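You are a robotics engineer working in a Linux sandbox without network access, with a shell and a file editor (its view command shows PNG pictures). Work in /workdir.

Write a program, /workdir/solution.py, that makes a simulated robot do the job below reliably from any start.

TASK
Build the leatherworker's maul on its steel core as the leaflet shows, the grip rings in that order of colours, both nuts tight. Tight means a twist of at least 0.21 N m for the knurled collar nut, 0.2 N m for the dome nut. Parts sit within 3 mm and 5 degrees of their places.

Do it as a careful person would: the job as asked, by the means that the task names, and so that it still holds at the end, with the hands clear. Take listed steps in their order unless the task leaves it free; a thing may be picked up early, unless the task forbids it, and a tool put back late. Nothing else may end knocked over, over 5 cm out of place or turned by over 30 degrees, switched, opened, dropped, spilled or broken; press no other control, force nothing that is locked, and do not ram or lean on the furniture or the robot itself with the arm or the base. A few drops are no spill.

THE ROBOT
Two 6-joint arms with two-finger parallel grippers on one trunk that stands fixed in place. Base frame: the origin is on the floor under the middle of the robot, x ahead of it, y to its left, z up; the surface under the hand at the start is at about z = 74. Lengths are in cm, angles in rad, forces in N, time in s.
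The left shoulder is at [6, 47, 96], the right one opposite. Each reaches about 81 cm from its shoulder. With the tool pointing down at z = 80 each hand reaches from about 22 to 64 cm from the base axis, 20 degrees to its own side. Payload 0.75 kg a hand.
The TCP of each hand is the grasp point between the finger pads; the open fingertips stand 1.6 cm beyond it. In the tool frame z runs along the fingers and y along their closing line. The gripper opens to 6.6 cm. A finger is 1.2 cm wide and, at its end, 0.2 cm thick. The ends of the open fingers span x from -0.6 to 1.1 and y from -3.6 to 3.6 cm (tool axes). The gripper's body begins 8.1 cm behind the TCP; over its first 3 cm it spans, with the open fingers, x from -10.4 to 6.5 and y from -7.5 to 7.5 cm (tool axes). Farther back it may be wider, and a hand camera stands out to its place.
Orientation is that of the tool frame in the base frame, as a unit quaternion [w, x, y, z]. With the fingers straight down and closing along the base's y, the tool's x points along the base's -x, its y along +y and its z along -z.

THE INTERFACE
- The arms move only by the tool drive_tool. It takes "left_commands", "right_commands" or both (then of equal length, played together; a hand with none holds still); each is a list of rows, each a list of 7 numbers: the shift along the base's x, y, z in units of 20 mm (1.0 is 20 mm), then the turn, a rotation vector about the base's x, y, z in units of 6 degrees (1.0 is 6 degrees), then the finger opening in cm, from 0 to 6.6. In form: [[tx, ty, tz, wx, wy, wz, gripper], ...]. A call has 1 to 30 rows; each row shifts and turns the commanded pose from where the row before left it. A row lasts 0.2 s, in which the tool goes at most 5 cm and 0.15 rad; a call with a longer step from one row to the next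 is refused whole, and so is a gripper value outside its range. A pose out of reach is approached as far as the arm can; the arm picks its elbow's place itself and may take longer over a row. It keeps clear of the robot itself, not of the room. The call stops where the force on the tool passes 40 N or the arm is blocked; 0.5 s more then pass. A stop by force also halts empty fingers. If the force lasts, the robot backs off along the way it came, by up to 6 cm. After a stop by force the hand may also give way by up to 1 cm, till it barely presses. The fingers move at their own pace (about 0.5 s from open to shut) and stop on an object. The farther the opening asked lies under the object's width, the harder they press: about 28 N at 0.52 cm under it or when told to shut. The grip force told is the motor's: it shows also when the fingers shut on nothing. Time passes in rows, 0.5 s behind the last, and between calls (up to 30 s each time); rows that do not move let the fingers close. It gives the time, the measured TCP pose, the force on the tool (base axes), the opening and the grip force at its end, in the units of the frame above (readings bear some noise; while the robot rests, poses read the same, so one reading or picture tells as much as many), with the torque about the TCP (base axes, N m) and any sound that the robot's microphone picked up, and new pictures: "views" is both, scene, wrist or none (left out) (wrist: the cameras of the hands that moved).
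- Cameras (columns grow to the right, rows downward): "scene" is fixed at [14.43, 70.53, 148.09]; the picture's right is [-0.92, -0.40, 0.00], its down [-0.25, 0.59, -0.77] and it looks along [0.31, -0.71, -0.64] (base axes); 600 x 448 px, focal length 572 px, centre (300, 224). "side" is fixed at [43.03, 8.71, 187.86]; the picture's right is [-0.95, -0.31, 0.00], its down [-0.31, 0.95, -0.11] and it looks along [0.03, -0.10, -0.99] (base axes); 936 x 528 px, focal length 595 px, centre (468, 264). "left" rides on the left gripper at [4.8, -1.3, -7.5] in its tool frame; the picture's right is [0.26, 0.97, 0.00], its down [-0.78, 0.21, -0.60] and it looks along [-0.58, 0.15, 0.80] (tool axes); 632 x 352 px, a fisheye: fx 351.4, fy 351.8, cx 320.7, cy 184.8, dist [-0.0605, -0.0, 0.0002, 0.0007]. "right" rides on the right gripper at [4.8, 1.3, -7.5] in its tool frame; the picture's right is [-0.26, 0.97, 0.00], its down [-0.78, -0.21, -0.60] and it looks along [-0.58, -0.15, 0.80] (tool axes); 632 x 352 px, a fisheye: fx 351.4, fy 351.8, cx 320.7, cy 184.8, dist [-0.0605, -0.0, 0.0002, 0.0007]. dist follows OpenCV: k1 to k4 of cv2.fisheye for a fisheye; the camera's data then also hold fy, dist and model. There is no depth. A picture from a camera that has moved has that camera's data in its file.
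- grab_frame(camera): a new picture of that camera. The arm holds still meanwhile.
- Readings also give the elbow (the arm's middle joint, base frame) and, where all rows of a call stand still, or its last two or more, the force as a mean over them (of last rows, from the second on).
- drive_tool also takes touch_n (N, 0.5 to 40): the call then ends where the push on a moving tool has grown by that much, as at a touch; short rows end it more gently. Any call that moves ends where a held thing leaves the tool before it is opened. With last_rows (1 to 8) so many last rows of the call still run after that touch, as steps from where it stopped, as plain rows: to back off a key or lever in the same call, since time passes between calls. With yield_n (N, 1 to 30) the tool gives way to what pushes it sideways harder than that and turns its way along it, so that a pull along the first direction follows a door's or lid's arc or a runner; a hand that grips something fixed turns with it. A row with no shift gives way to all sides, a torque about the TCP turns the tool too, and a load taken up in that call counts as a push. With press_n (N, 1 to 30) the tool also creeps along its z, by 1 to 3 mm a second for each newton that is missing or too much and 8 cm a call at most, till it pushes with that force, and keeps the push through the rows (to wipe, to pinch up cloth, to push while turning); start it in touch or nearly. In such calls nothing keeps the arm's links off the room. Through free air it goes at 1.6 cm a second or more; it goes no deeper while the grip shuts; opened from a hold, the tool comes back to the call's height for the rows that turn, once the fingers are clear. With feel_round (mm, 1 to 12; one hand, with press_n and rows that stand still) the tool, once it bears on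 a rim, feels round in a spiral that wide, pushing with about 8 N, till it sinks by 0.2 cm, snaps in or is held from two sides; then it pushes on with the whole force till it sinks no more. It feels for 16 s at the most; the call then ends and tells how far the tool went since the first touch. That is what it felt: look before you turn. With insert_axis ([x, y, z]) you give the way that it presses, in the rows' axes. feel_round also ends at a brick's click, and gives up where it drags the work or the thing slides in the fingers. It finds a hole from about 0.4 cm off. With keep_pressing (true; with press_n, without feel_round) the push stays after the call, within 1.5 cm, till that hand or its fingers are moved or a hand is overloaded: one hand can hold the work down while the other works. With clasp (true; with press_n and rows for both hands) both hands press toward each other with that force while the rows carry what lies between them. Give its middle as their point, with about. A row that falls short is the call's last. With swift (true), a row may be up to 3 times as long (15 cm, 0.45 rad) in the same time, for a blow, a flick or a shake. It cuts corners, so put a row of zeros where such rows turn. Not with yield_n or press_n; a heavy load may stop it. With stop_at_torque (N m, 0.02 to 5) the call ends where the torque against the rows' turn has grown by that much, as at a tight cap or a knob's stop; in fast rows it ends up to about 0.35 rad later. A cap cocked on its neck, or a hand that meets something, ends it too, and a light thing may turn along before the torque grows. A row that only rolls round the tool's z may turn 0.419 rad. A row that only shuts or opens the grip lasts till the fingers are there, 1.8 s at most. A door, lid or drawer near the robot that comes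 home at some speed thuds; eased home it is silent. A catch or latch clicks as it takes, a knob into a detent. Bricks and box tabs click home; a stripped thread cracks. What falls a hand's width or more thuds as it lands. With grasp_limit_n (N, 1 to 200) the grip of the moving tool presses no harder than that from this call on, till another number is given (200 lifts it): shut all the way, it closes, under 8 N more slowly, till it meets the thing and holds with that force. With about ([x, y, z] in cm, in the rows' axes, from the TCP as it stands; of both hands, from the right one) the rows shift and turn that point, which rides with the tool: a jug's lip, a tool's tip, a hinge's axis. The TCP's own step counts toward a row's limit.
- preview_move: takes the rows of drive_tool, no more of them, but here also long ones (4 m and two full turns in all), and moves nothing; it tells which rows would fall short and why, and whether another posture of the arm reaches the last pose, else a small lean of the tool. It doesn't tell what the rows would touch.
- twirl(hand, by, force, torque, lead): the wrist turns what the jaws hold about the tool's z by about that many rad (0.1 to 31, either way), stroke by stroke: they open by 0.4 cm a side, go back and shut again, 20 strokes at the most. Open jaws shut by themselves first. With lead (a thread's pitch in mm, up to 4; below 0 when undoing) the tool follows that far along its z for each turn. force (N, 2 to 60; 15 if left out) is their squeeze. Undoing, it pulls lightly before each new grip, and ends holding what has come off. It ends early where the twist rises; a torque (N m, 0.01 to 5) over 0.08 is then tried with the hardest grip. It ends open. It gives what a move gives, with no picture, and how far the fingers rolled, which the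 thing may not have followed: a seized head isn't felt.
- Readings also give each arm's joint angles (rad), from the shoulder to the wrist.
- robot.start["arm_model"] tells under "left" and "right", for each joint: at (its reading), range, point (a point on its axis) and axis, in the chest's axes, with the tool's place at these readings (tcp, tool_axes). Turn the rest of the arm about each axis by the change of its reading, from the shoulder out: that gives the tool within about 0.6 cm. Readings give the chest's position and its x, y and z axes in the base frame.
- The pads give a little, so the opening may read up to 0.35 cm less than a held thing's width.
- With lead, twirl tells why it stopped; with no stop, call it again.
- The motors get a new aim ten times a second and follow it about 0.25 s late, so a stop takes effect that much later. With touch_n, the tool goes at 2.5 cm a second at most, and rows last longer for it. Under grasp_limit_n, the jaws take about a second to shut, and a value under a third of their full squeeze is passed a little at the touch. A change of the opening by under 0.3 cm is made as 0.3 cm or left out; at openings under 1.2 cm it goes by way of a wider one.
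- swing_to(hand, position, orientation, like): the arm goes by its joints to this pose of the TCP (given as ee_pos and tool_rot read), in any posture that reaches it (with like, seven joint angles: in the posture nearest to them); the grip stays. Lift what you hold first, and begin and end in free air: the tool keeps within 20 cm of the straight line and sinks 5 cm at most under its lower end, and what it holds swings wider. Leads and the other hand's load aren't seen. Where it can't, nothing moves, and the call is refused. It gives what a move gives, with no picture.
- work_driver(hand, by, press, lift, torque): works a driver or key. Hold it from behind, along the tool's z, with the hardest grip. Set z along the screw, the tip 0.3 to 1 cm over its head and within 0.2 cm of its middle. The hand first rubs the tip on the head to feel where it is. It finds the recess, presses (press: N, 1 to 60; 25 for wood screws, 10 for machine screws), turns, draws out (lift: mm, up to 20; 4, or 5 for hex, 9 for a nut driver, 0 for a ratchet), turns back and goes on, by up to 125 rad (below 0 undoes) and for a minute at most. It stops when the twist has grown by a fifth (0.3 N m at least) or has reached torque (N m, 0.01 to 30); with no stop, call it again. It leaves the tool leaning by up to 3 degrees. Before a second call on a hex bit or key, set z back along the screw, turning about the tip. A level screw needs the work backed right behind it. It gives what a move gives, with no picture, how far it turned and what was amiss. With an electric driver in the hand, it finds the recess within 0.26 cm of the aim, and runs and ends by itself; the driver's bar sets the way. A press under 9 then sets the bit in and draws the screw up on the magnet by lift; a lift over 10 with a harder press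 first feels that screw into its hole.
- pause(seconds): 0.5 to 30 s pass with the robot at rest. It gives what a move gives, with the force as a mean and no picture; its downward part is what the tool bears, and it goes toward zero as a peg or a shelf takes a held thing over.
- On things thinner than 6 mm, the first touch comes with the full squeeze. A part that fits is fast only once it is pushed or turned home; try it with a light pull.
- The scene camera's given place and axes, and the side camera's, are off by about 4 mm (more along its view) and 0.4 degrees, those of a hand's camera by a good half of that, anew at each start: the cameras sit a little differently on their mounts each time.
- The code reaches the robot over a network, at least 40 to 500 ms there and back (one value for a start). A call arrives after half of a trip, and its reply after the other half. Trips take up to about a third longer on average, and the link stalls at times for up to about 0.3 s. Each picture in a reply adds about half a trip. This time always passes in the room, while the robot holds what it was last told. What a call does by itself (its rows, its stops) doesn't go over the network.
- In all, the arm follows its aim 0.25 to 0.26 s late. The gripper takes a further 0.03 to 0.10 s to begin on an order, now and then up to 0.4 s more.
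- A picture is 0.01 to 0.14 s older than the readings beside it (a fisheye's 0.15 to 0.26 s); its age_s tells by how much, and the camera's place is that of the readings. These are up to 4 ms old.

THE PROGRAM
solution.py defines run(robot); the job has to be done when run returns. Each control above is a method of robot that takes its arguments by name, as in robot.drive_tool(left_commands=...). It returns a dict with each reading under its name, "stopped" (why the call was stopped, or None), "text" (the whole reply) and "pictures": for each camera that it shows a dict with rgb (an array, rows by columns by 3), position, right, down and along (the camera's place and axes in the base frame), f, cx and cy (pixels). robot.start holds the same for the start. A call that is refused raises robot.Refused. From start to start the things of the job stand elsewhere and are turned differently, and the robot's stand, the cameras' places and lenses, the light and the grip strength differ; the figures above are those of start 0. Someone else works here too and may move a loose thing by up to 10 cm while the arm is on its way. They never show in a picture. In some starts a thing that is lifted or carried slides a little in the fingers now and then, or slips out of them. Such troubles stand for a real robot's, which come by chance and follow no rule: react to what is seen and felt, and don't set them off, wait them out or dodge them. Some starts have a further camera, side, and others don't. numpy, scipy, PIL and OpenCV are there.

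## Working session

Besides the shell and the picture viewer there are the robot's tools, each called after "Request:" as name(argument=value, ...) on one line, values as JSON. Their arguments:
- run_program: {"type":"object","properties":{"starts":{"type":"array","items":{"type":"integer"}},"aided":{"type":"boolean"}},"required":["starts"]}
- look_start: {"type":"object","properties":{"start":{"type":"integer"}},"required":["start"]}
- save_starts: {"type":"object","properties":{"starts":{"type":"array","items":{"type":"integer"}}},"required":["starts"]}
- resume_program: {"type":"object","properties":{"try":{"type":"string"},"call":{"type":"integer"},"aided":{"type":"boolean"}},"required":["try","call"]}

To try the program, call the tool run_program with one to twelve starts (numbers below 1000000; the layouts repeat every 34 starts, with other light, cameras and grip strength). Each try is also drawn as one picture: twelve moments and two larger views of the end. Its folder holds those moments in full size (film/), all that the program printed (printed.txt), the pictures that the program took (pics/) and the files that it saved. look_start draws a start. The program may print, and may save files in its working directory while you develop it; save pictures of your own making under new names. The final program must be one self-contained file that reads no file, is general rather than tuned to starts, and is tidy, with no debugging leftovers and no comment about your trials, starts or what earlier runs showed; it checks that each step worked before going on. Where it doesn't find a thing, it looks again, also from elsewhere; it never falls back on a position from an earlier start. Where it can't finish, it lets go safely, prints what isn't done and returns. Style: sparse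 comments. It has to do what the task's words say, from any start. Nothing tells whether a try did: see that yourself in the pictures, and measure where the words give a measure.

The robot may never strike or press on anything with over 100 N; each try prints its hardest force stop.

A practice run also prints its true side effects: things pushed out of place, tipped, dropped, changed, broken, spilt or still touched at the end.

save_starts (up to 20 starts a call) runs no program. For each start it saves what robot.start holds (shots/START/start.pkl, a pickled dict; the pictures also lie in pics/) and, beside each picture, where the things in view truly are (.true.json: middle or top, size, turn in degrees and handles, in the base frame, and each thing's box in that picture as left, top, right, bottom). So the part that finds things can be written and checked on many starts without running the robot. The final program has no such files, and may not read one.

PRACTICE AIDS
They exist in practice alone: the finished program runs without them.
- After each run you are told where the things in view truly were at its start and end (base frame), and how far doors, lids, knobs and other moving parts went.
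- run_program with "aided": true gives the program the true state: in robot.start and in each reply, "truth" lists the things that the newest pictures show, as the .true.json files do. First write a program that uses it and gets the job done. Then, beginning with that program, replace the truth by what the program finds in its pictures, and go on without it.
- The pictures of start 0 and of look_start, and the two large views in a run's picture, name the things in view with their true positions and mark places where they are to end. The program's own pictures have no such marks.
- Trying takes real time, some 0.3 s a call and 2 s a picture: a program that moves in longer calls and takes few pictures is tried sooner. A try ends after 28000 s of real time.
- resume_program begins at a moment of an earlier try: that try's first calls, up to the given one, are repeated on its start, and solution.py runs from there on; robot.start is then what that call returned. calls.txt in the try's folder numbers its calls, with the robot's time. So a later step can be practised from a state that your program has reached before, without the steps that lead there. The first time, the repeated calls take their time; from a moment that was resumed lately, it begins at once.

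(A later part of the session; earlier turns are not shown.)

```bash
cd /workdir; ls -la . src tmp runs; wc -l src/*.py; cat src/kin.py src/arm.py
```

```text
.:
total 100
drwxr-xr-x  9 agent agent  4096 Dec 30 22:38 .
drwxr-xr-x 22 root  root   4096 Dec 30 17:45 ..
drwxr-xr-x  2 agent agent  4096 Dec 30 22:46 __pycache__
drwxr-xr-x  2 agent agent  4096 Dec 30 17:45 pics
drwxr-xr-x 15 agent agent  4096 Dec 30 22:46 runs
drwxr-xr-x 36 agent agent  4096 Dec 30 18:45 shots
-rw-r--r--  1 agent agent 62546 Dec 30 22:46 solution.py
drwxr-xr-x  2 agent agent  4096 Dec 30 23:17 src
drwxr-xr-x  3 agent agent  4096 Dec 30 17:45 start0
drwxr-xr-x  3 agent agent  4096 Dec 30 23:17 tmp

runs:
total 60
drwxr-xr-x 15 agent agent 4096 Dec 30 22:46 .
drwxr-xr-x  9 agent agent 4096 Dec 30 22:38 ..
drwxr-xr-x  4 agent agent 4096 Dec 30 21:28 003_start5
drwxr-xr-x  4 agent agent 4096 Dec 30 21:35 004_start5
drwxr-xr-x  4 agent agent 4096 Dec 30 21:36 004_start7
drwxr-xr-x  4 agent agent 4096 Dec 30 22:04 005_start5
drwxr-xr-x  4 agent agent 4096 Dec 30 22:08 006_start0
drwxr-xr-x  4 agent agent 4096 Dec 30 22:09 006_start16
drwxr-xr-x  4 agent agent 4096 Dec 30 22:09 006_start22
drwxr-xr-x  4 agent agent 4096 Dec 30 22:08 006_start26
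drwxr-xr-x  4 agent agent 4096 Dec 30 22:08 006_start4
drwxr-xr-x  4 agent agent 4096 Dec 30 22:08 006_start9
drwxr-xr-x  4 agent agent 4096 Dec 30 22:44 007_start11
drwxr-xr-x  4 agent agent 4096 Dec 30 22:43 007_start7
drwxr-xr-x  4 agent agent 4096 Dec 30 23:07 008_start11

src:
total 72
drwxr-xr-x 2 agent agent  4096 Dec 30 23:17 .
drwxr-xr-x 9 agent agent  4096 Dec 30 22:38 ..
-rw-r--r-- 1 agent agent 10232 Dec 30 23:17 arm.py
-rw-r--r-- 1 agent agent  3590 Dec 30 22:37 kin.py
-rw-r--r-- 1 agent agent 14766 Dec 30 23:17 plan.py
-rw-r--r-- 1 agent agent 12944 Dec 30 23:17 vis.py
-rw-r--r-- 1 agent agent 15065 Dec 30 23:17 world.py

tmp:
total 15968
drwxr-xr-x 3 agent agent    4096 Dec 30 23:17 .
drwxr-xr-x 9 agent agent    4096 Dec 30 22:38 ..
-rw-r--r-- 1 agent agent 1842111 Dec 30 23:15 a.png
-rw-r--r-- 1 agent agent     901 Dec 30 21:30 an1.py
-rw-r--r-- 1 agent agent     654 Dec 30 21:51 an2.py
-rw-r--r-- 1 agent agent    1681 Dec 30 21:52 an3.py
-rw-r--r-- 1 agent agent     379 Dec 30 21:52 an4.py
-rw-r--r-- 1 agent agent    2560 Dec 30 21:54 an5.py
-rw-r--r-- 1 agent agent    1409 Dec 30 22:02 an6.py
-rw-r--r-- 1 agent agent     831 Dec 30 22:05 an7.py
-rw-r--r-- 1 agent agent    1103 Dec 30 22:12 an8.py
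-rw-r--r-- 1 agent agent 1165347 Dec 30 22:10 b.png
-rw-r--r-- 1 agent agent    1538 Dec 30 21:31 base.py
-rw-r--r-- 1 agent agent    1826 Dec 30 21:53 col.py
-rw-r--r-- 1 agent agent    1573 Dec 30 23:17 dbg.py
-rw-r--r-- 1 agent agent    2625 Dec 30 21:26 exp1.py
-rw-r--r-- 1 agent agent    1085 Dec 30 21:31 exp2.py
-rw-r--r-- 1 agent agent    1425 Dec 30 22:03 exp3.py
-rw-r--r-- 1 agent agent    1550 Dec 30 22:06 exp4.py
-rw-r--r-- 1 agent agent     369 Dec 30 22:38 exp5.py
-rw-r--r-- 1 agent agent    1659 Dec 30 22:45 exp6.py
-rw-r--r-- 1 agent agent     976 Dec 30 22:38 hook.py
-rw-r--r-- 1 agent agent   13079 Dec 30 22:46 job_v1.py
-rwxr-xr-x 1 agent agent     185 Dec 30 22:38 mk.sh
-rw-r--r-- 1 agent agent     833 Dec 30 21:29 mont.py
-rw-r--r-- 1 agent agent    4025 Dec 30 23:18 o1.txt
-rw-r--r-- 1 agent agent    4126 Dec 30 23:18 o2.txt
-rw-r--r-- 1 agent agent  150875 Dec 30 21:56 pnp.pkl
-rw-r--r-- 1 agent agent    1923 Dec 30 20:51 pnp0.py
-rw-r--r-- 1 agent agent 2328153 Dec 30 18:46 scene0.png
-rw-r--r-- 1 agent agent 2253952 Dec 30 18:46 scene12.png
-rw-r--r-- 1 agent agent 2180982 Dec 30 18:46 scene18.png
-rw-r--r-- 1 agent agent 2360658 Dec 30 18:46 scene24.png
-rw-r--r-- 1 agent agent 1593387 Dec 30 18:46 scene30.png
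-rw-r--r-- 1 agent agent 2282314 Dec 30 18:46 scene6.png
-rw-r--r-- 1 agent agent     693 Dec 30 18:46 sheet.py
drwxr-xr-x 2 agent agent    4096 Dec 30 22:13 src_v1
-rw-r--r-- 1 agent agent    1099 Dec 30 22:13 t1.py
-rw-r--r-- 1 agent agent    1767 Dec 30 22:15 t2.py
-rw-r--r-- 1 agent agent     608 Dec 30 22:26 t3.py
-rw-r--r-- 1 agent agent    1119 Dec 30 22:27 t4.py
-rw-r--r-- 1 agent agent     796 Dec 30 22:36 t5.py
-rw-r--r-- 1 agent agent    1250 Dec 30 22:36 t6.py
-rw-r--r-- 1 agent agent     382 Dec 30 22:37 t7.py
-rw-r--r-- 1 agent agent    1212 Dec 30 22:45 t8.py
-rw-r--r-- 1 agent agent    2134 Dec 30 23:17 t9.py
-rw-r--r-- 1 agent agent    1554 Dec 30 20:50 tab.py
  218 src/arm.py
  109 src/kin.py
  286 src/plan.py
  258 src/vis.py
  285 src/world.py
 1156 total
import numpy as np
import cv2
from scipy.spatial import ConvexHull
from scipy.spatial.transform import Rotation

UP = np.array([0.0, 0.0, 1.0])
OPEN = 6.6


def unit(v):
    v = np.asarray(v, float)
    return v / max(np.linalg.norm(v), 1e-12)


def rot(v):
    return cv2.Rodrigues(np.asarray(v, float))[0]


def rotvec(R):
    return Rotation.from_matrix(R).as_rotvec()


def rz(a):
    c, s = np.cos(a), np.sin(a)
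    return np.array([[c, -s, 0], [s, c, 0], [0, 0, 1.0]])


def ry(a):
    c, s = np.cos(a), np.sin(a)
    return np.array([[c, 0, s], [0, 1.0, 0], [-s, 0, c]])


def tool(yaw, tilt):
    """Tool axes with a level closing line, the fingers leaning by tilt toward the heading yaw."""
    return rz(yaw) @ ry(np.pi - tilt)


def wrap(a):
    return (a + np.pi) % (2 * np.pi) - np.pi


UPPER, ELBOW_OFFSET, FOREARM, HAND = 30.0, 6.0, 30.0, 20.0
LOW = np.array([-3.05, -1.81, 0.035, -3.05, -1.83, -3.05])
HIGH = np.array([3.05, 1.22, 3.10, 3.05, 2.19, 3.05])


def fk(shoulder, q):
    """TCP and tool axes; q is in the right arm's sense of turning."""
    A = rz(q[0]) @ ry(q[1])
    B = A @ ry(q[2])
    R = B @ rz(q[3]) @ ry(q[4]) @ rz(q[5])
    return shoulder + A @ [ELBOW_OFFSET, 0, UPPER] + B[:, 2] * FOREARM + R[:, 2] * HAND, R


def ik(shoulder, p, R, near=None):
    w = p - R[:, 2] * HAND - shoulder
    r, d, a = np.hypot(w[0], w[1]), np.linalg.norm(w), np.hypot(UPPER, ELBOW_OFFSET)
    c = (d * d - a * a - FOREARM ** 2) / (2 * a * FOREARM)
    if abs(c) >= 1:
        return None
    bend, crook = np.arccos(c), np.arctan2(ELBOW_OFFSET, UPPER)
    q0 = np.arctan2(w[1], w[0])
    q1 = np.arctan2(r, w[2]) - np.arctan2(FOREARM * np.sin(bend), a + FOREARM * c) - crook
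    q2 = bend + crook
    M = (rz(q0) @ ry(q1 + q2)).T @ R
    q4 = np.arccos(np.clip(M[2, 2], -1, 1))
    q3, q5 = np.arctan2(M[1, 2], M[0, 2]), np.arctan2(M[2, 1], -M[2, 0])
    both = [np.array([q0, q1, q2, q3, q4, q5]),
            np.array([q0, q1, q2, wrap(q3 + np.pi), -q4, wrap(q5 + np.pi)])]
    return min(both, key=lambda q: abs(q[3] - (0 if near is None else near[3])))


class Cam:
    def __init__(self, pic, R=None, c=None):
        self.pic = pic
        self.R = np.c_[pic["right"], pic["down"], pic["along"]] if R is None else R
        if R is None:
            u, _, vt = np.linalg.svd(self.R)
            self.R = u @ vt
        self.c = np.array(pic["position"], float) if c is None else c
        self.k = pic["dist"] if pic.get("model") == "fisheye" else None
        self.f = np.array([pic["f"], pic.get("fy", pic["f"])])
        self.o = np.array([pic["cx"], pic["cy"]])

    def bent(self, t):
        t2 = t * t
        return t * (1 + t2 * (self.k[0] + t2 * (self.k[1] + t2 * (self.k[2] + t2 * self.k[3]))))

    def project(self, P):
        q = (np.asarray(P, float) - self.c) @ self.R
        if self.k is None:
            return self.o + self.f * q[..., :2] / np.maximum(q[..., 2:], 1e-3)
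        r = np.maximum(np.hypot(q[..., 0], q[..., 1]), 1e-9)
        return self.o + self.f * q[..., :2] * (self.bent(np.arctan2(r, q[..., 2])) / r)[..., None]

    def ray(self, uv):
        m = (np.asarray(uv, float) - self.o) / self.f
        r = np.maximum(np.linalg.norm(m, axis=-1, keepdims=True), 1e-9)
        if self.k is None:
            t = np.arctan(r)
        else:
            t = r.copy()
            for _ in range(6):
                t += r - self.bent(t)
        return np.concatenate([m / r * np.sin(t), np.cos(t)], axis=-1) @ self.R.T

    def on_level(self, uv, z):
        d = self.ray(uv)
        return self.c + d * ((z - self.c[2]) / d[..., 2:])


class Trouble(Exception):
    """Something that ends the job."""


class Mishap(Trouble):
    """Something that another attempt may mend."""


def jacobian(q):
    """Joint axes and, for each, the TCP's motion per radian."""
    A = rz(q[0]) @ ry(q[1])
    B = A @ ry(q[2])
    C = B @ rz(q[3]) @ ry(q[4])
    elbow = A @ [ELBOW_OFFSET, 0, UPPER]
    wrist = elbow + B[:, 2] * FOREARM
    axes = np.array([UP, A[:, 1], A[:, 1], B[:, 2], C[:, 1], C[:, 2]])
    points = np.array([0 * UP, 0 * UP, elbow, wrist, wrist, wrist])
    return np.vstack([np.cross(axes, wrist + C[:, 2] * HAND - points).T, axes.T])


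def gravity(q, load):
    """Rough weight torque on the shoulder and the elbow, N m."""
    upper = ELBOW_OFFSET * np.cos(q[1]) + UPPER * np.sin(q[1])
    fore = FOREARM * np.sin(q[1] + q[2])
    hand = (ry(q[1] + q[2]) @ rz(q[3]) @ ry(q[4]))[0, 2]
    elbow = 0.75 * fore / 2 + 0.85 * (fore + 9 * hand) + load * (fore + HAND * hand)
    return 0.0981 * np.array([0, elbow + (2.1 + load) * upper, elbow, 0, 0, 0])


PACE = np.array([0.1, 0.1, 0.12, 0.25, 0.2, 0.25])


class Arm:
    """One arm, driven in joint space against its dead bands.

    calib holds what the pictures tell of its errors: joint offsets, base shift, hand shift, camera turn.
    The servo model (dead band of each joint, band and sag per N m, place of the commanded pose) is a Kalman filter.
    """

    def __init__(self, robot, name):
        self.robot, self.name = robot, name
        self.side = 1 if name == "left" else -1
        self.signs = np.array([-self.side, 1, 1, -self.side, 1, -self.side])
        self.shoulder = np.round(robot.start["chest position"], 1) + robot.start["arm_model"][name]["point"][1]
        self.calib = Block(np.zeros(15), [0.02] * 3 + [0.05] * 3 + [0.6] * 6 + [0.005] * 3)
        self.pad_shift, self.load, self.grip, self.held, self.white = np.zeros(3), 0.0, OPEN, None, WHITE
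        self.read(robot.start)
        self.aim = self.read_pose
        self.q_aim, self.heading = self.q.copy(), np.zeros(6)
        self.servo = np.array([3, 10, 8, 4, 4.5, 3.5, 1.4, 3.4, 2.4]) * 1e-3
        self.cov = np.diag(np.r_[[0.8] * 3, [0.02] * 3, np.array([1.5, 3, 3, 1.5, 1.5, 2, 0.5, 0.7, 0.7]) * 1e-3] ** 2)

    def read(self, reply):
        w, x, y, z = reply[self.name + "_tool_rot"]
        self.read_pose = np.array(reply[self.name + "_ee_pos"]), Rotation.from_quat([x, y, z, w]).as_matrix()
        self.q = np.delete(reply[self.name + "_joint angles"], 2) * self.signs
        self.width, self.force = reply[self.name + "_width"], np.array(reply[self.name + "_force"])
        self.torque = np.array(reply[self.name + "_wrist_torque"])
        self.reply = reply

    def correction(self, q, calib):
        """The turn and shift that take what is read to ride on the hand to where it truly is."""
        p0, R0 = fk(self.shoulder, q)
        p1, R1 = fk(self.shoulder + calib[6:9], q + calib[:6])
        turn = R1 @ R0.T
        return turn, p1 + R1 @ calib[9:12] - turn @ p0

    def pose(self):
        turn, shift = self.correction(self.q, self.calib.x)
        R = turn @ self.read_pose[1]
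        return turn @ self.read_pose[0] + shift + R @ self.pad_shift, R

    def forward(self, q):
        p, R = fk(self.shoulder + self.calib.x[6:9], q + self.calib.x[:6])
        return p + R @ (self.calib.x[9:12] + self.pad_shift), R

    def solve(self, p, R, near=None):
        q = ik(self.shoulder + self.calib.x[6:9], p - R @ (self.calib.x[9:12] + self.pad_shift), R, near)
        if q is None:
            return None
        q = q - self.calib.x[:6]
        return q if (q > LOW).all() and (q < HIGH).all() else None

    def lag_terms(self, q, heading):
        g = gravity(q, self.load)
        terms = np.zeros((6, 9))
        terms[:, :6] = -np.diag(heading)
        terms[1, 6], terms[1, 7], terms[2, 8] = -heading[1] * abs(g[1]), g[1], g[2]
        return terms

    def lead(self, q, heading):
        """The joint command that brings the joints to q when they last moved that way."""
        return q - self.lag_terms(q, heading) @ self.servo

    def learn(self, moved):
        J = jacobian(self.q_aim)
        J[3:] = self.aim[1].T @ J[3:]
        terms = self.lag_terms(self.q, self.heading)
        error = self.q - self.q_aim - terms @ self.servo
        self.cov += np.diag(np.r_[[0.01] * 3, [2e-4] * 3, [5e-5] * 9] ** 2)
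        if not moved.any():
            return
        H = np.c_[np.linalg.pinv(J, 1e-4), terms][moved]
        S = H @ self.cov @ H.T + np.eye(moved.sum()) * 0.003 ** 2
        error = error[moved]
        S *= max(1, error @ np.linalg.solve(S, error) / (4 * moved.sum()))
        gain = self.cov @ H.T @ np.linalg.inv(S)
        self.cov -= gain @ H @ self.cov
        x = gain @ error
        self.servo += x[6:]
        self.set_aim(self.aim[0] + x[:3], self.aim[1] @ rot(x[3:6]))

    def set_aim(self, p, R):
        q = ik(self.shoulder, p, R, self.q_aim)
        self.aim, self.q_aim = (p, R), self.q_aim if q is None else q

    def send(self, commands, free=True, still=1, **options):
        """Play joint commands as rows. Gives why the call stopped, or None."""
        rows, poses, q = [], [self.aim], self.q_aim
        for goal in commands:
            p, R = fk(self.shoulder, goal)
            size = max(np.linalg.norm(p - poses[-1][0]) / 4.5, np.linalg.norm(rotvec(R @ poses[-1][1].T)) / 0.142)
            for t in np.linspace(0, 1, int(size) + 2)[1:]:
                poses.append(fk(self.shoulder, q + t * (goal - q)))
                (p0, R0), (p1, R1) = poses[-2:]
                rows.append([*((p1 - p0) / 2), *(np.degrees(rotvec(R1 @ R0.T)) / 6), self.grip])
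            q = goal
        rows += [[0] * 6 + [self.grip]] * still
        before = self.q
        for k in range(0, len(rows), 30):
            part = [[float(v) for v in row] for row in rows[k:k + 30]]
            self.read(self.robot.drive_tool(**{self.name + "_commands": part}, **options))
            if self.reply["stopped"]:
                self.q_aim = self.q
                self.set_aim(*self.read_pose)
                self.cov[:6], self.cov[:, :6] = 0, 0
                self.cov[:6, :6] = np.diag([0.5] * 3 + [0.015] * 3) ** 2
                return self.reply["stopped"]
        self.aim, self.q_aim = poses[-1], q
        if free:
            self.learn(self.driven & (abs(self.q - before) > 0.004))
        return None

    def follow(self, path, pace=1.0, **options):
        """Go through these joint positions, leading each joint by its dead band."""
        commands, q, run = [], self.q, np.zeros(6)
        for goal in path:
            distance = np.linalg.norm(fk(0, goal)[0] - fk(0, q)[0])
            count = int(max(abs((goal - q) / PACE).max(), distance / 3.5) / pace) + 1
            step = (goal - q) / count
            for k in range(count):
                heading = np.where(abs(step) > 3e-4, np.sign(step), self.heading)
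                run = np.where(heading == self.heading, run, 0) + abs(step)
                self.heading = heading
                commands.append(self.lead(q + step * (k + 1), heading))
            q = goal
        self.driven = run > 0.012
        return self.send(commands, **options)

    def nudge(self, dq, **options):
        """Turn the joints by a little; those asked for next to nothing stay stuck where they are."""
        active = abs(dq) > 5e-4
        self.heading = np.where(active, np.sign(dq), self.heading)
        onward, anew = self.q_aim + dq, self.lead(self.q + dq, 0.75 * self.heading)
        goal = np.where((onward - anew) * self.heading > 0, onward, anew)
        self.driven = active
        return self.send([np.where(active, goal, self.q_aim)], **options)

    def settle(self, p, R, tolerance=(0.1, 0.1, 0.1), angle=0.02, tries=8, **options):
        """Creep up on a pose until it is met within the tolerances."""
        scale = np.r_[tolerance, [angle] * 3]
        for k in range(tries + 1):
            at, axes = self.pose()
            error = np.r_[p - at, rotvec(R @ axes.T)] / scale
            if max(np.linalg.norm(error[:2]), abs(error[2]), np.linalg.norm(error[3:])) < 1:
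                return True
            if k == tries:
                break
            J = jacobian(self.q) / scale[:, None]
            cost = np.diag([150, 250, 200, 40, 40, 40]) * 0.5
            dq = np.linalg.lstsq(np.vstack([J, cost]), np.r_[error, np.zeros(6)], rcond=None)[0]
            if self.nudge(dq, **options):
                break
        return False

    def set_grip(self, width, **options):
        self.grip = float(np.clip(width, 0, OPEN))
        return self.send([], free=False, **options)

    def camera(self, told, q, calib):
        turn, shift = self.correction(q, calib)
        return turn @ told.R @ rot(calib[12:]), turn @ told.c + shift

    def find_pads(self, views):
        """The fingertips' true place before the camera, from their corners in pictures of the open hand."""
        light, cam = np.exp(np.max([v.light for v in views], 0)), views[-1].cam
        p, R = self.pose()
        corners = p + ([0.9, 0, 1.42] + np.outer([-0.5, 0.5], [0, self.width, 0])) @ R.T
        steps, seen = np.arange(-25, 25, 0.25), []
        for corner, uv in zip(corners, cam.project(corners)):
            down, inward = cam.project(corner + 0.1 * np.array([R[:, 0], unit(corners.mean(0) - corner)])) - uv
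            patch = uv + np.stack(np.meshgrid(steps, steps), -1)
            shade = sample(light, patch)
            dark = shade < np.percentile(shade, 10) + 0.18
            label = cv2.connectedComponents(dark.astype(np.uint8))[1]
            finger = patch[label == np.bincount(label[dark]).argmax()]
            ahead = finger @ unit(unit(down) + 0.5 * unit(inward))
            seen.append(finger[ahead > ahead.max() - 0.5].mean(0))
        shift = np.zeros(3)
        for _ in range(3):
            A = slopes(cam, np.repeat(corners + shift, 2, 0), np.tile(np.eye(2), (2, 1)))
            miss = (seen - cam.project(corners + shift)).ravel()
            shift += np.linalg.lstsq(A, miss, rcond=None)[0]
        found = abs(miss).max() < 2 and np.linalg.norm(shift) < 1.2
        self.pad_shift = self.pad_shift + found * shift @ R
        return found
```

```bash
cd /workdir; cat src/vis.py
```

```text
def drum(radius, height, bevel, top_bevel=None):
    t, h = bevel if top_bevel is None else top_bevel, height / 2
    return [(radius - bevel, -h), (radius, bevel - h), (radius, h - t), (radius - t, h)]


class Kind:
    """A round part: its rims (radius, height over its middle), its bore and its colour."""

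    def __init__(self, name, rims, bore, colour, pitch=None):
        self.name, self.rims, self.bore, self.colour, self.pitch = name, np.array(rims), bore, colour, pitch
        self.radius, self.half = self.rims[:, 0].max(), self.rims[-1, 1]


DOME_RIMS = [(1.24, -1.05), (1.3, -0.99)] + [(1.3 * np.cos(a), 0.05 + np.sin(a)) for a in np.linspace(0, 1.5, 7)]
KINDS = {k.name: k for k in [
    Kind("head", drum(2.8, 6.6, 0.15), 0.68, "pale"),
    Kind("plate", drum(2.3, 0.8, 0.1), 0.66, "pale"),
    Kind("collar nut", drum(1.6, 1.4, 0.12), 0.6, "brass", 0.175),
    Kind("black ring", drum(1.5, 1.1, 0.06), 0.46, "black"),
    Kind("brown ring", drum(1.6, 1.1, 0.06), 0.46, "brown"),
    Kind("beige ring", drum(1.7, 1.1, 0.06), 0.46, "beige"),
    Kind("red ring", drum(1.7, 1.1, 0.06), 0.46, "red"),
    Kind("pommel", drum(1.8, 0.9, 0.06, 0.22), 0.45, "brass"),
    Kind("dome nut", DOME_RIMS, 0.42, "brass", 0.125)]}

# log lightness, log red/green, log green/blue against the board's grey: middle and spread
COLOURS = {
    "pale": ([-0.15, 0.01, 0.03], [0.42, 0.06, 0.08]),
    "mat": ([-0.65, -0.17, 0.14], [0.35, 0.05, 0.07]),
    "black": ([-1.35, 0.04, 0.0], [0.33, 0.08, 0.09]),
    "brown": ([-1.0, 0.35, 0.27], [0.3, 0.08, 0.1]),
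    "beige": ([-0.35, 0.27, 0.45], [0.27, 0.06, 0.09]),
    "red": ([-0.95, 0.78, 0.08], [0.35, 0.16, 0.1]),
    "brass": ([-0.8, 0.26, 0.92], [0.45, 0.07, 0.2])}
WHITE = np.array([172.0, 165.0, 152.0])
MAT, BOARD = 74.0, 75.2
ANGLES = np.linspace(0, 2 * np.pi, 48, endpoint=False)


def sample(image, uv):
    flat = uv.reshape(-1, 2).astype(np.float32)
    n = len(flat)
    flat = np.pad(flat, ((0, -n % 256), (0, 0))).reshape(-1, 256, 2)
    out = cv2.remap(image, flat, None, cv2.INTER_LINEAR, borderMode=cv2.BORDER_REPLICATE)
    return out.reshape(-1, *image.shape[2:])[:n].reshape(uv.shape[:-1] + image.shape[2:])


def across(axis):
    u = unit(np.cross(axis, [1.0, 0, 0] if abs(axis[0]) < 0.8 else [0, 1.0, 0]))
    return u, np.cross(axis, u)


class Block:
    """Numbers that are fitted to the pictures, each tied to a guess by its spread."""

    def __init__(self, guess, spread):
        self.guess, self.spread = np.array(guess, float), np.array(spread, float)
        self.x = self.guess.copy()

    def points(self, local):
        return self.x[:3] + np.asarray(local, float) @ rot(self.x[3:]).T


class Stand:
    """The mount of a fixed camera."""

    def __init__(self):
        self.calib, self.q, self.white = Block(np.zeros(6), [0.5] * 3 + [0.008] * 3), None, WHITE

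    def camera(self, told, q, calib):
        return rot(calib[3:]) @ told.R, told.c + calib[:3]


def board_grey(rgb, area, white):
    """The board's colour in this picture: the middle of what looks nearly white within the area."""
    pixels = np.log(rgb[area] + 1.0)
    for _ in range(3):
        d = pixels - np.log(white)
        light, red, blue = d.mean(1), d[:, 0] - d[:, 1], d[:, 1] - d[:, 2]
        pale = (light / 0.55 + red / 0.18 > -1) & (light > -0.7) & (abs(red) < 0.14) & (abs(blue) < 0.16)
        if pale.sum() > 100:
            white = np.exp(np.median(pixels[pale], 0))
    return white


class View:
    """A picture with its colour classes and edges. Its mount, an arm or a Stand, tells where the camera truly was."""

    def __init__(self, pic, mount):
        self.rgb, self.mount, self.q = pic["rgb"], mount, mount.q
        self.told = Cam({key: value for key, value in pic.items() if key != "rgb"})
        self.wobble = Block(np.zeros(6), [0.02] * 3 + [0.001] * 3)
        self.sightings, self.size = {}, np.array(self.rgb.shape[1::-1])
        self.update()
        uv = np.stack(np.meshgrid(np.arange(0, self.size[0], 4), np.arange(0, self.size[1], 4)), -1)
        P = self.cam.on_level(uv, BOARD)
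        area = (self.cam.ray(uv)[..., 2] < -0.15) & (abs(P[..., 0] - 48) < 20) & (abs(P[..., 1] + 8) < 45)
        mount.white = board_grey(self.rgb[::4, ::4], area, mount.white)
        image = cv2.GaussianBlur(self.rgb.astype(np.float32), (0, 0), 0.7) / np.float32(mount.white)
        log = np.log(image + 0.01)
        self.light = log.mean(2)
        tone = np.dstack([self.light, log[..., 0] - log[..., 1], log[..., 1] - log[..., 2]])
        cost = {c: (((tone - np.float32(m)) / np.float32(s)) ** 2).sum(2) for c, (m, s) in COLOURS.items()}
        dim = tone - np.float32([-1.6, 0.25, 0.75])
        cost["brass"] = np.minimum(cost["brass"], 2 + ((dim / np.float32([0.4, 0.1, 0.25])) ** 2).sum(2))
        cost["black"] = np.where((self.light < -1.5) & (tone[..., 2] < 0.4), np.minimum(cost["black"], 3), cost["black"])
        odds = {c: 1 / (1 + v / 6) ** 4 for c, v in cost.items()}
        total = sum(odds.values()) + 0.002
        self.classes = {c: (255 * v / total).astype(np.uint8) for c, v in odds.items()}
        r, g, b = cv2.split(image)
        mix = np.dstack([(r + g + b) / 3, (r - g) * 1.3, g - b])
        gx = cv2.Sobel(mix, cv2.CV_32F, 1, 0, scale=0.125)
        gy = cv2.Sobel(mix, cv2.CV_32F, 0, 1, scale=0.125)
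        level = (cv2.blur(mix[..., 0], (5, 5)) + 0.15) ** 2
        self.tensor = np.dstack([(gx * gx).sum(2) / level, (gx * gy).sum(2) / level, (gy * gy).sum(2) / level])
        gross = cv2.morphologyEx((self.light < -1.15).astype(np.uint8), cv2.MORPH_OPEN, np.ones((3, 3)))
        gross &= self.classes["black"] + self.classes["pale"] > 100
        _, label = cv2.connectedComponents(gross)
        border = np.unique(np.r_[label[0], label[-1], label[:, 0], label[:, -1]])
        self.masked = cv2.dilate(np.isin(label, border[border > 0]).astype(np.uint8), np.ones((5, 5)))

    def place(self, calib):
        return self.mount.camera(self.told, self.q, calib)

    def update(self):
        R, c = self.place(self.mount.calib.x)
        self.cam = Cam(self.told.pic, rot(self.wobble.x[3:]) @ R, c + self.wobble.x[:3])

    def like(self, colour, uv):
        return sample(self.classes[colour], uv) / 255

    def inside(self, uv, margin=2):
        return ((uv >= margin) & (uv <= self.size - 1 - margin)).all(-1)

    def shows(self, uv):
        return self.inside(uv) & (sample(self.masked, uv) == 0)

    def edge(self, uv, n):
        """Strength of an edge with normal n, less what runs across it."""
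        t = sample(self.tensor, uv)
        along = t[..., 0] * n[..., 0] ** 2 + 2 * t[..., 1] * n[..., 0] * n[..., 1] + t[..., 2] * n[..., 1] ** 2
        return np.sqrt(np.maximum(along - 3 * (t[..., 0] + t[..., 2] - along), 0))


def normals(cam, P, outward):
    """Picture normals of lines through P, given as (along, outward) directions."""
    uv = cam.project(P)
    along, out = (cam.project(P + 0.05 * np.asarray(d)) - uv for d in outward)
    n = along[..., ::-1] * [1, -1]
    n /= np.maximum(np.linalg.norm(n, axis=-1, keepdims=True), 1e-9)
    return uv, n * np.where((n * out).sum(-1, keepdims=True) < 0, -1, 1)


def crest(t, rough, fine):
    """For each row the place of the crest of fine that lies by the best of rough, its index, and whether it is one."""
    rows = np.arange(len(rough))
    k = 1 + np.argmax(rough[:, 1:-1], 1)
    for _ in range(2):
        k = np.clip(k + np.sign(np.maximum(fine[rows, k + 1], fine[rows, k]) -
                                np.maximum(fine[rows, k - 1], fine[rows, k])).astype(int), 1, len(t) - 2)
    a, b, c = fine[rows, k - 1], fine[rows, k], fine[rows, k + 1]
    off = t[k] + np.clip(0.5 * (a - c) / np.minimum(a - 2 * b + c, -1e-6), -1, 1) * (t[1] - t[0])
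    return off, (rows, k), b >= np.maximum(a, c)


def slopes(cam, P, n):
    """How far each point moves along its picture normal for a shift in the room."""
    return (((cam.project(P + 0.01 * np.eye(3)[:, None]) - cam.project(P)) * n).sum(-1) / 0.01).T


def outline(cam, kind, centre, axis, count=56):
    """Points of a part's outline and of its bore's rim, their found in the picture, and which are the bore's."""
    u, v = across(axis)
    circle = np.outer(np.cos(ANGLES), u) + np.outer(np.sin(ANGLES), v)
    P = (kind.rims[:, 0, None, None] * circle + kind.rims[:, 1, None, None] * axis).reshape(-1, 3) + centre
    sight = unit(centre - cam.c)
    d = P - cam.c
    flat = d @ np.array(across(sight)).T / np.maximum(d @ sight, 0.5)[:, None] * 1000
    hull = cv2.convexHull(flat.astype(np.float32), returnPoints=False)[:, 0]
    hull = np.r_[hull, hull[0]]
    s = np.r_[0, np.cumsum(np.linalg.norm(np.diff(flat[hull], axis=0), axis=1))]
    at = np.linspace(0, s[-1], count, endpoint=False)
    loops = [np.stack([np.interp(at, s, P[hull, i]) for i in range(3)], 1)]
    facing = -sight @ axis
    if abs(facing) > 0.2 + kind.half / np.linalg.norm(centre - cam.c) and (facing < 0 or kind.name != "dome nut"):
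        loops.append(centre + np.sign(facing) * kind.half * axis + kind.bore * circle[::3])
    found = []
    for loop in loops:
        uv = cam.project(loop)
        n = (np.roll(uv, -1, 0) - np.roll(uv, 1, 0))[:, ::-1] * [1, -1]
        n /= np.maximum(np.linalg.norm(n, axis=1, keepdims=True), 1e-9)
        found.append(n * np.sign(((uv - uv.mean(0)) * n).sum()))
    P = np.vstack(loops)
    return P, np.vstack(found), np.arange(len(P)) >= count


def evidence(view, kind, uv, n, bore):
    """How well each place looks like that stretch of the part's outline, from 0 to 1, and the edge's strength."""
    e = view.edge(uv, n)
    within, beyond = view.like(kind.colour, uv - 2 * n), view.like(kind.colour, uv + 2 * n)
    darker = sample(view.light, uv + 1.5 * n) - sample(view.light, uv - 1.5 * n)
    gate = within if kind.colour == "pale" else np.sqrt(within) * (1 - 0.85 * beyond)
    gate = np.where(bore, np.clip(darker * 8, 0, 1) * np.sqrt(beyond), gate)
    return gate * e / (e + 0.025) * view.inside(uv), e, gate


def slide(view, kind, centre, axis, reach):
    """The middle, shifted across the line of sight by up to reach pixels, at which the outline fits best."""
    cam = view.cam
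    P, n, bore = outline(cam, kind, centre, axis, 40)
    steps = np.arange(-reach, reach + 0.1, 1.5)
    shifts = np.stack(np.meshgrid(steps, steps), -1).reshape(-1, 1, 2)
    score = evidence(view, kind, cam.project(P) + shifts, n, bore)[0].mean(1)
    best = shifts[np.argmax(score * (1 - 0.15 * (shifts[:, 0] ** 2).sum(1) / reach ** 2)), 0]
    return cam.c + cam.ray(cam.project(centre) + best) * np.linalg.norm(centre - cam.c)


class Fit:
    def __init__(self, kind, centre, axis, scores=(), seen=()):
        self.kind, self.centre, self.axis, self.scores, self.seen = kind, centre, axis, scores, seen
        self.score = np.dot(scores, seen) / max(np.sum(seen), 0.4)


def trace(view, kind, centre, axis, span):
    """Look for a part's edges within span pixels of its outline."""
    P, n, bore = outline(view.cam, kind, centre, axis)
    uv = view.cam.project(P)
    t = np.linspace(-span - 0.5, span + 0.5, int(4 * span) + 3)
    good, e, gate = evidence(view, kind, uv[:, None] + t[:, None] * n[:, None], n[:, None], bore[:, None])
    off, at, real = crest(t, e * np.sqrt(gate) * np.exp(-0.5 * (t / span) ** 2), e)
    shown = view.inside(uv) & (bore | view.shows(uv + (4 if kind.colour == "black" else 1) * n))
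    return P, n, off, good[at] * real * shown, shown


def fit_part(views, kind, centre, axis, sure=None, axis_spread=0.1, reach=(5, 4, 3, 2, 2, 1.5), anchor=None):
    """Fit a part's middle and axis to the edges. sure is the 3 x 3 weight that ties the middle to the anchor."""
    anchor, first_axis = centre if anchor is None else anchor, axis
    tie = np.diag([0.3, 0.3, 0.3, 1 / axis_spread, 1 / axis_spread])
    if sure is not None:
        tie[:3, :3] = sure
    for span in reach:
        traced = [trace(view, kind, centre, axis, span) for view in views]
        P, _, off, weight, shown = (np.concatenate(column) for column in zip(*traced))
        G = np.vstack([slopes(view.cam, t[0], t[1]) for view, t in zip(views, traced)])
        uv = np.array(across(axis))
        A = np.c_[G, np.cross(P - centre, G) @ uv.T]
        pull = tie @ np.r_[anchor - centre, uv @ np.cross(axis, first_axis)]
        x = np.zeros(5)
        for scale in (span, span / 2, max(span / 3, 0.5)):
            w = np.sqrt(weight) / (1 + ((off - A @ x) / scale / 1.5) ** 2)
            x = np.linalg.lstsq(np.vstack([A * w[:, None], tie]), np.r_[off * w, pull], rcond=None)[0]
        centre, axis = centre + x[:3], rot(x[3:] @ uv) @ axis
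    cuts = np.cumsum([len(t[0]) for t in traced])[:-1]
    hits = np.split(weight * np.exp(-0.5 * ((off - A @ x) / 0.8) ** 2), cuts)
    shown = np.split(shown, cuts)
    return Fit(kind, centre, axis, [h.sum() / max(s.sum(), 1) for h, s in zip(hits, shown)], [s.mean() for s in shown])
```

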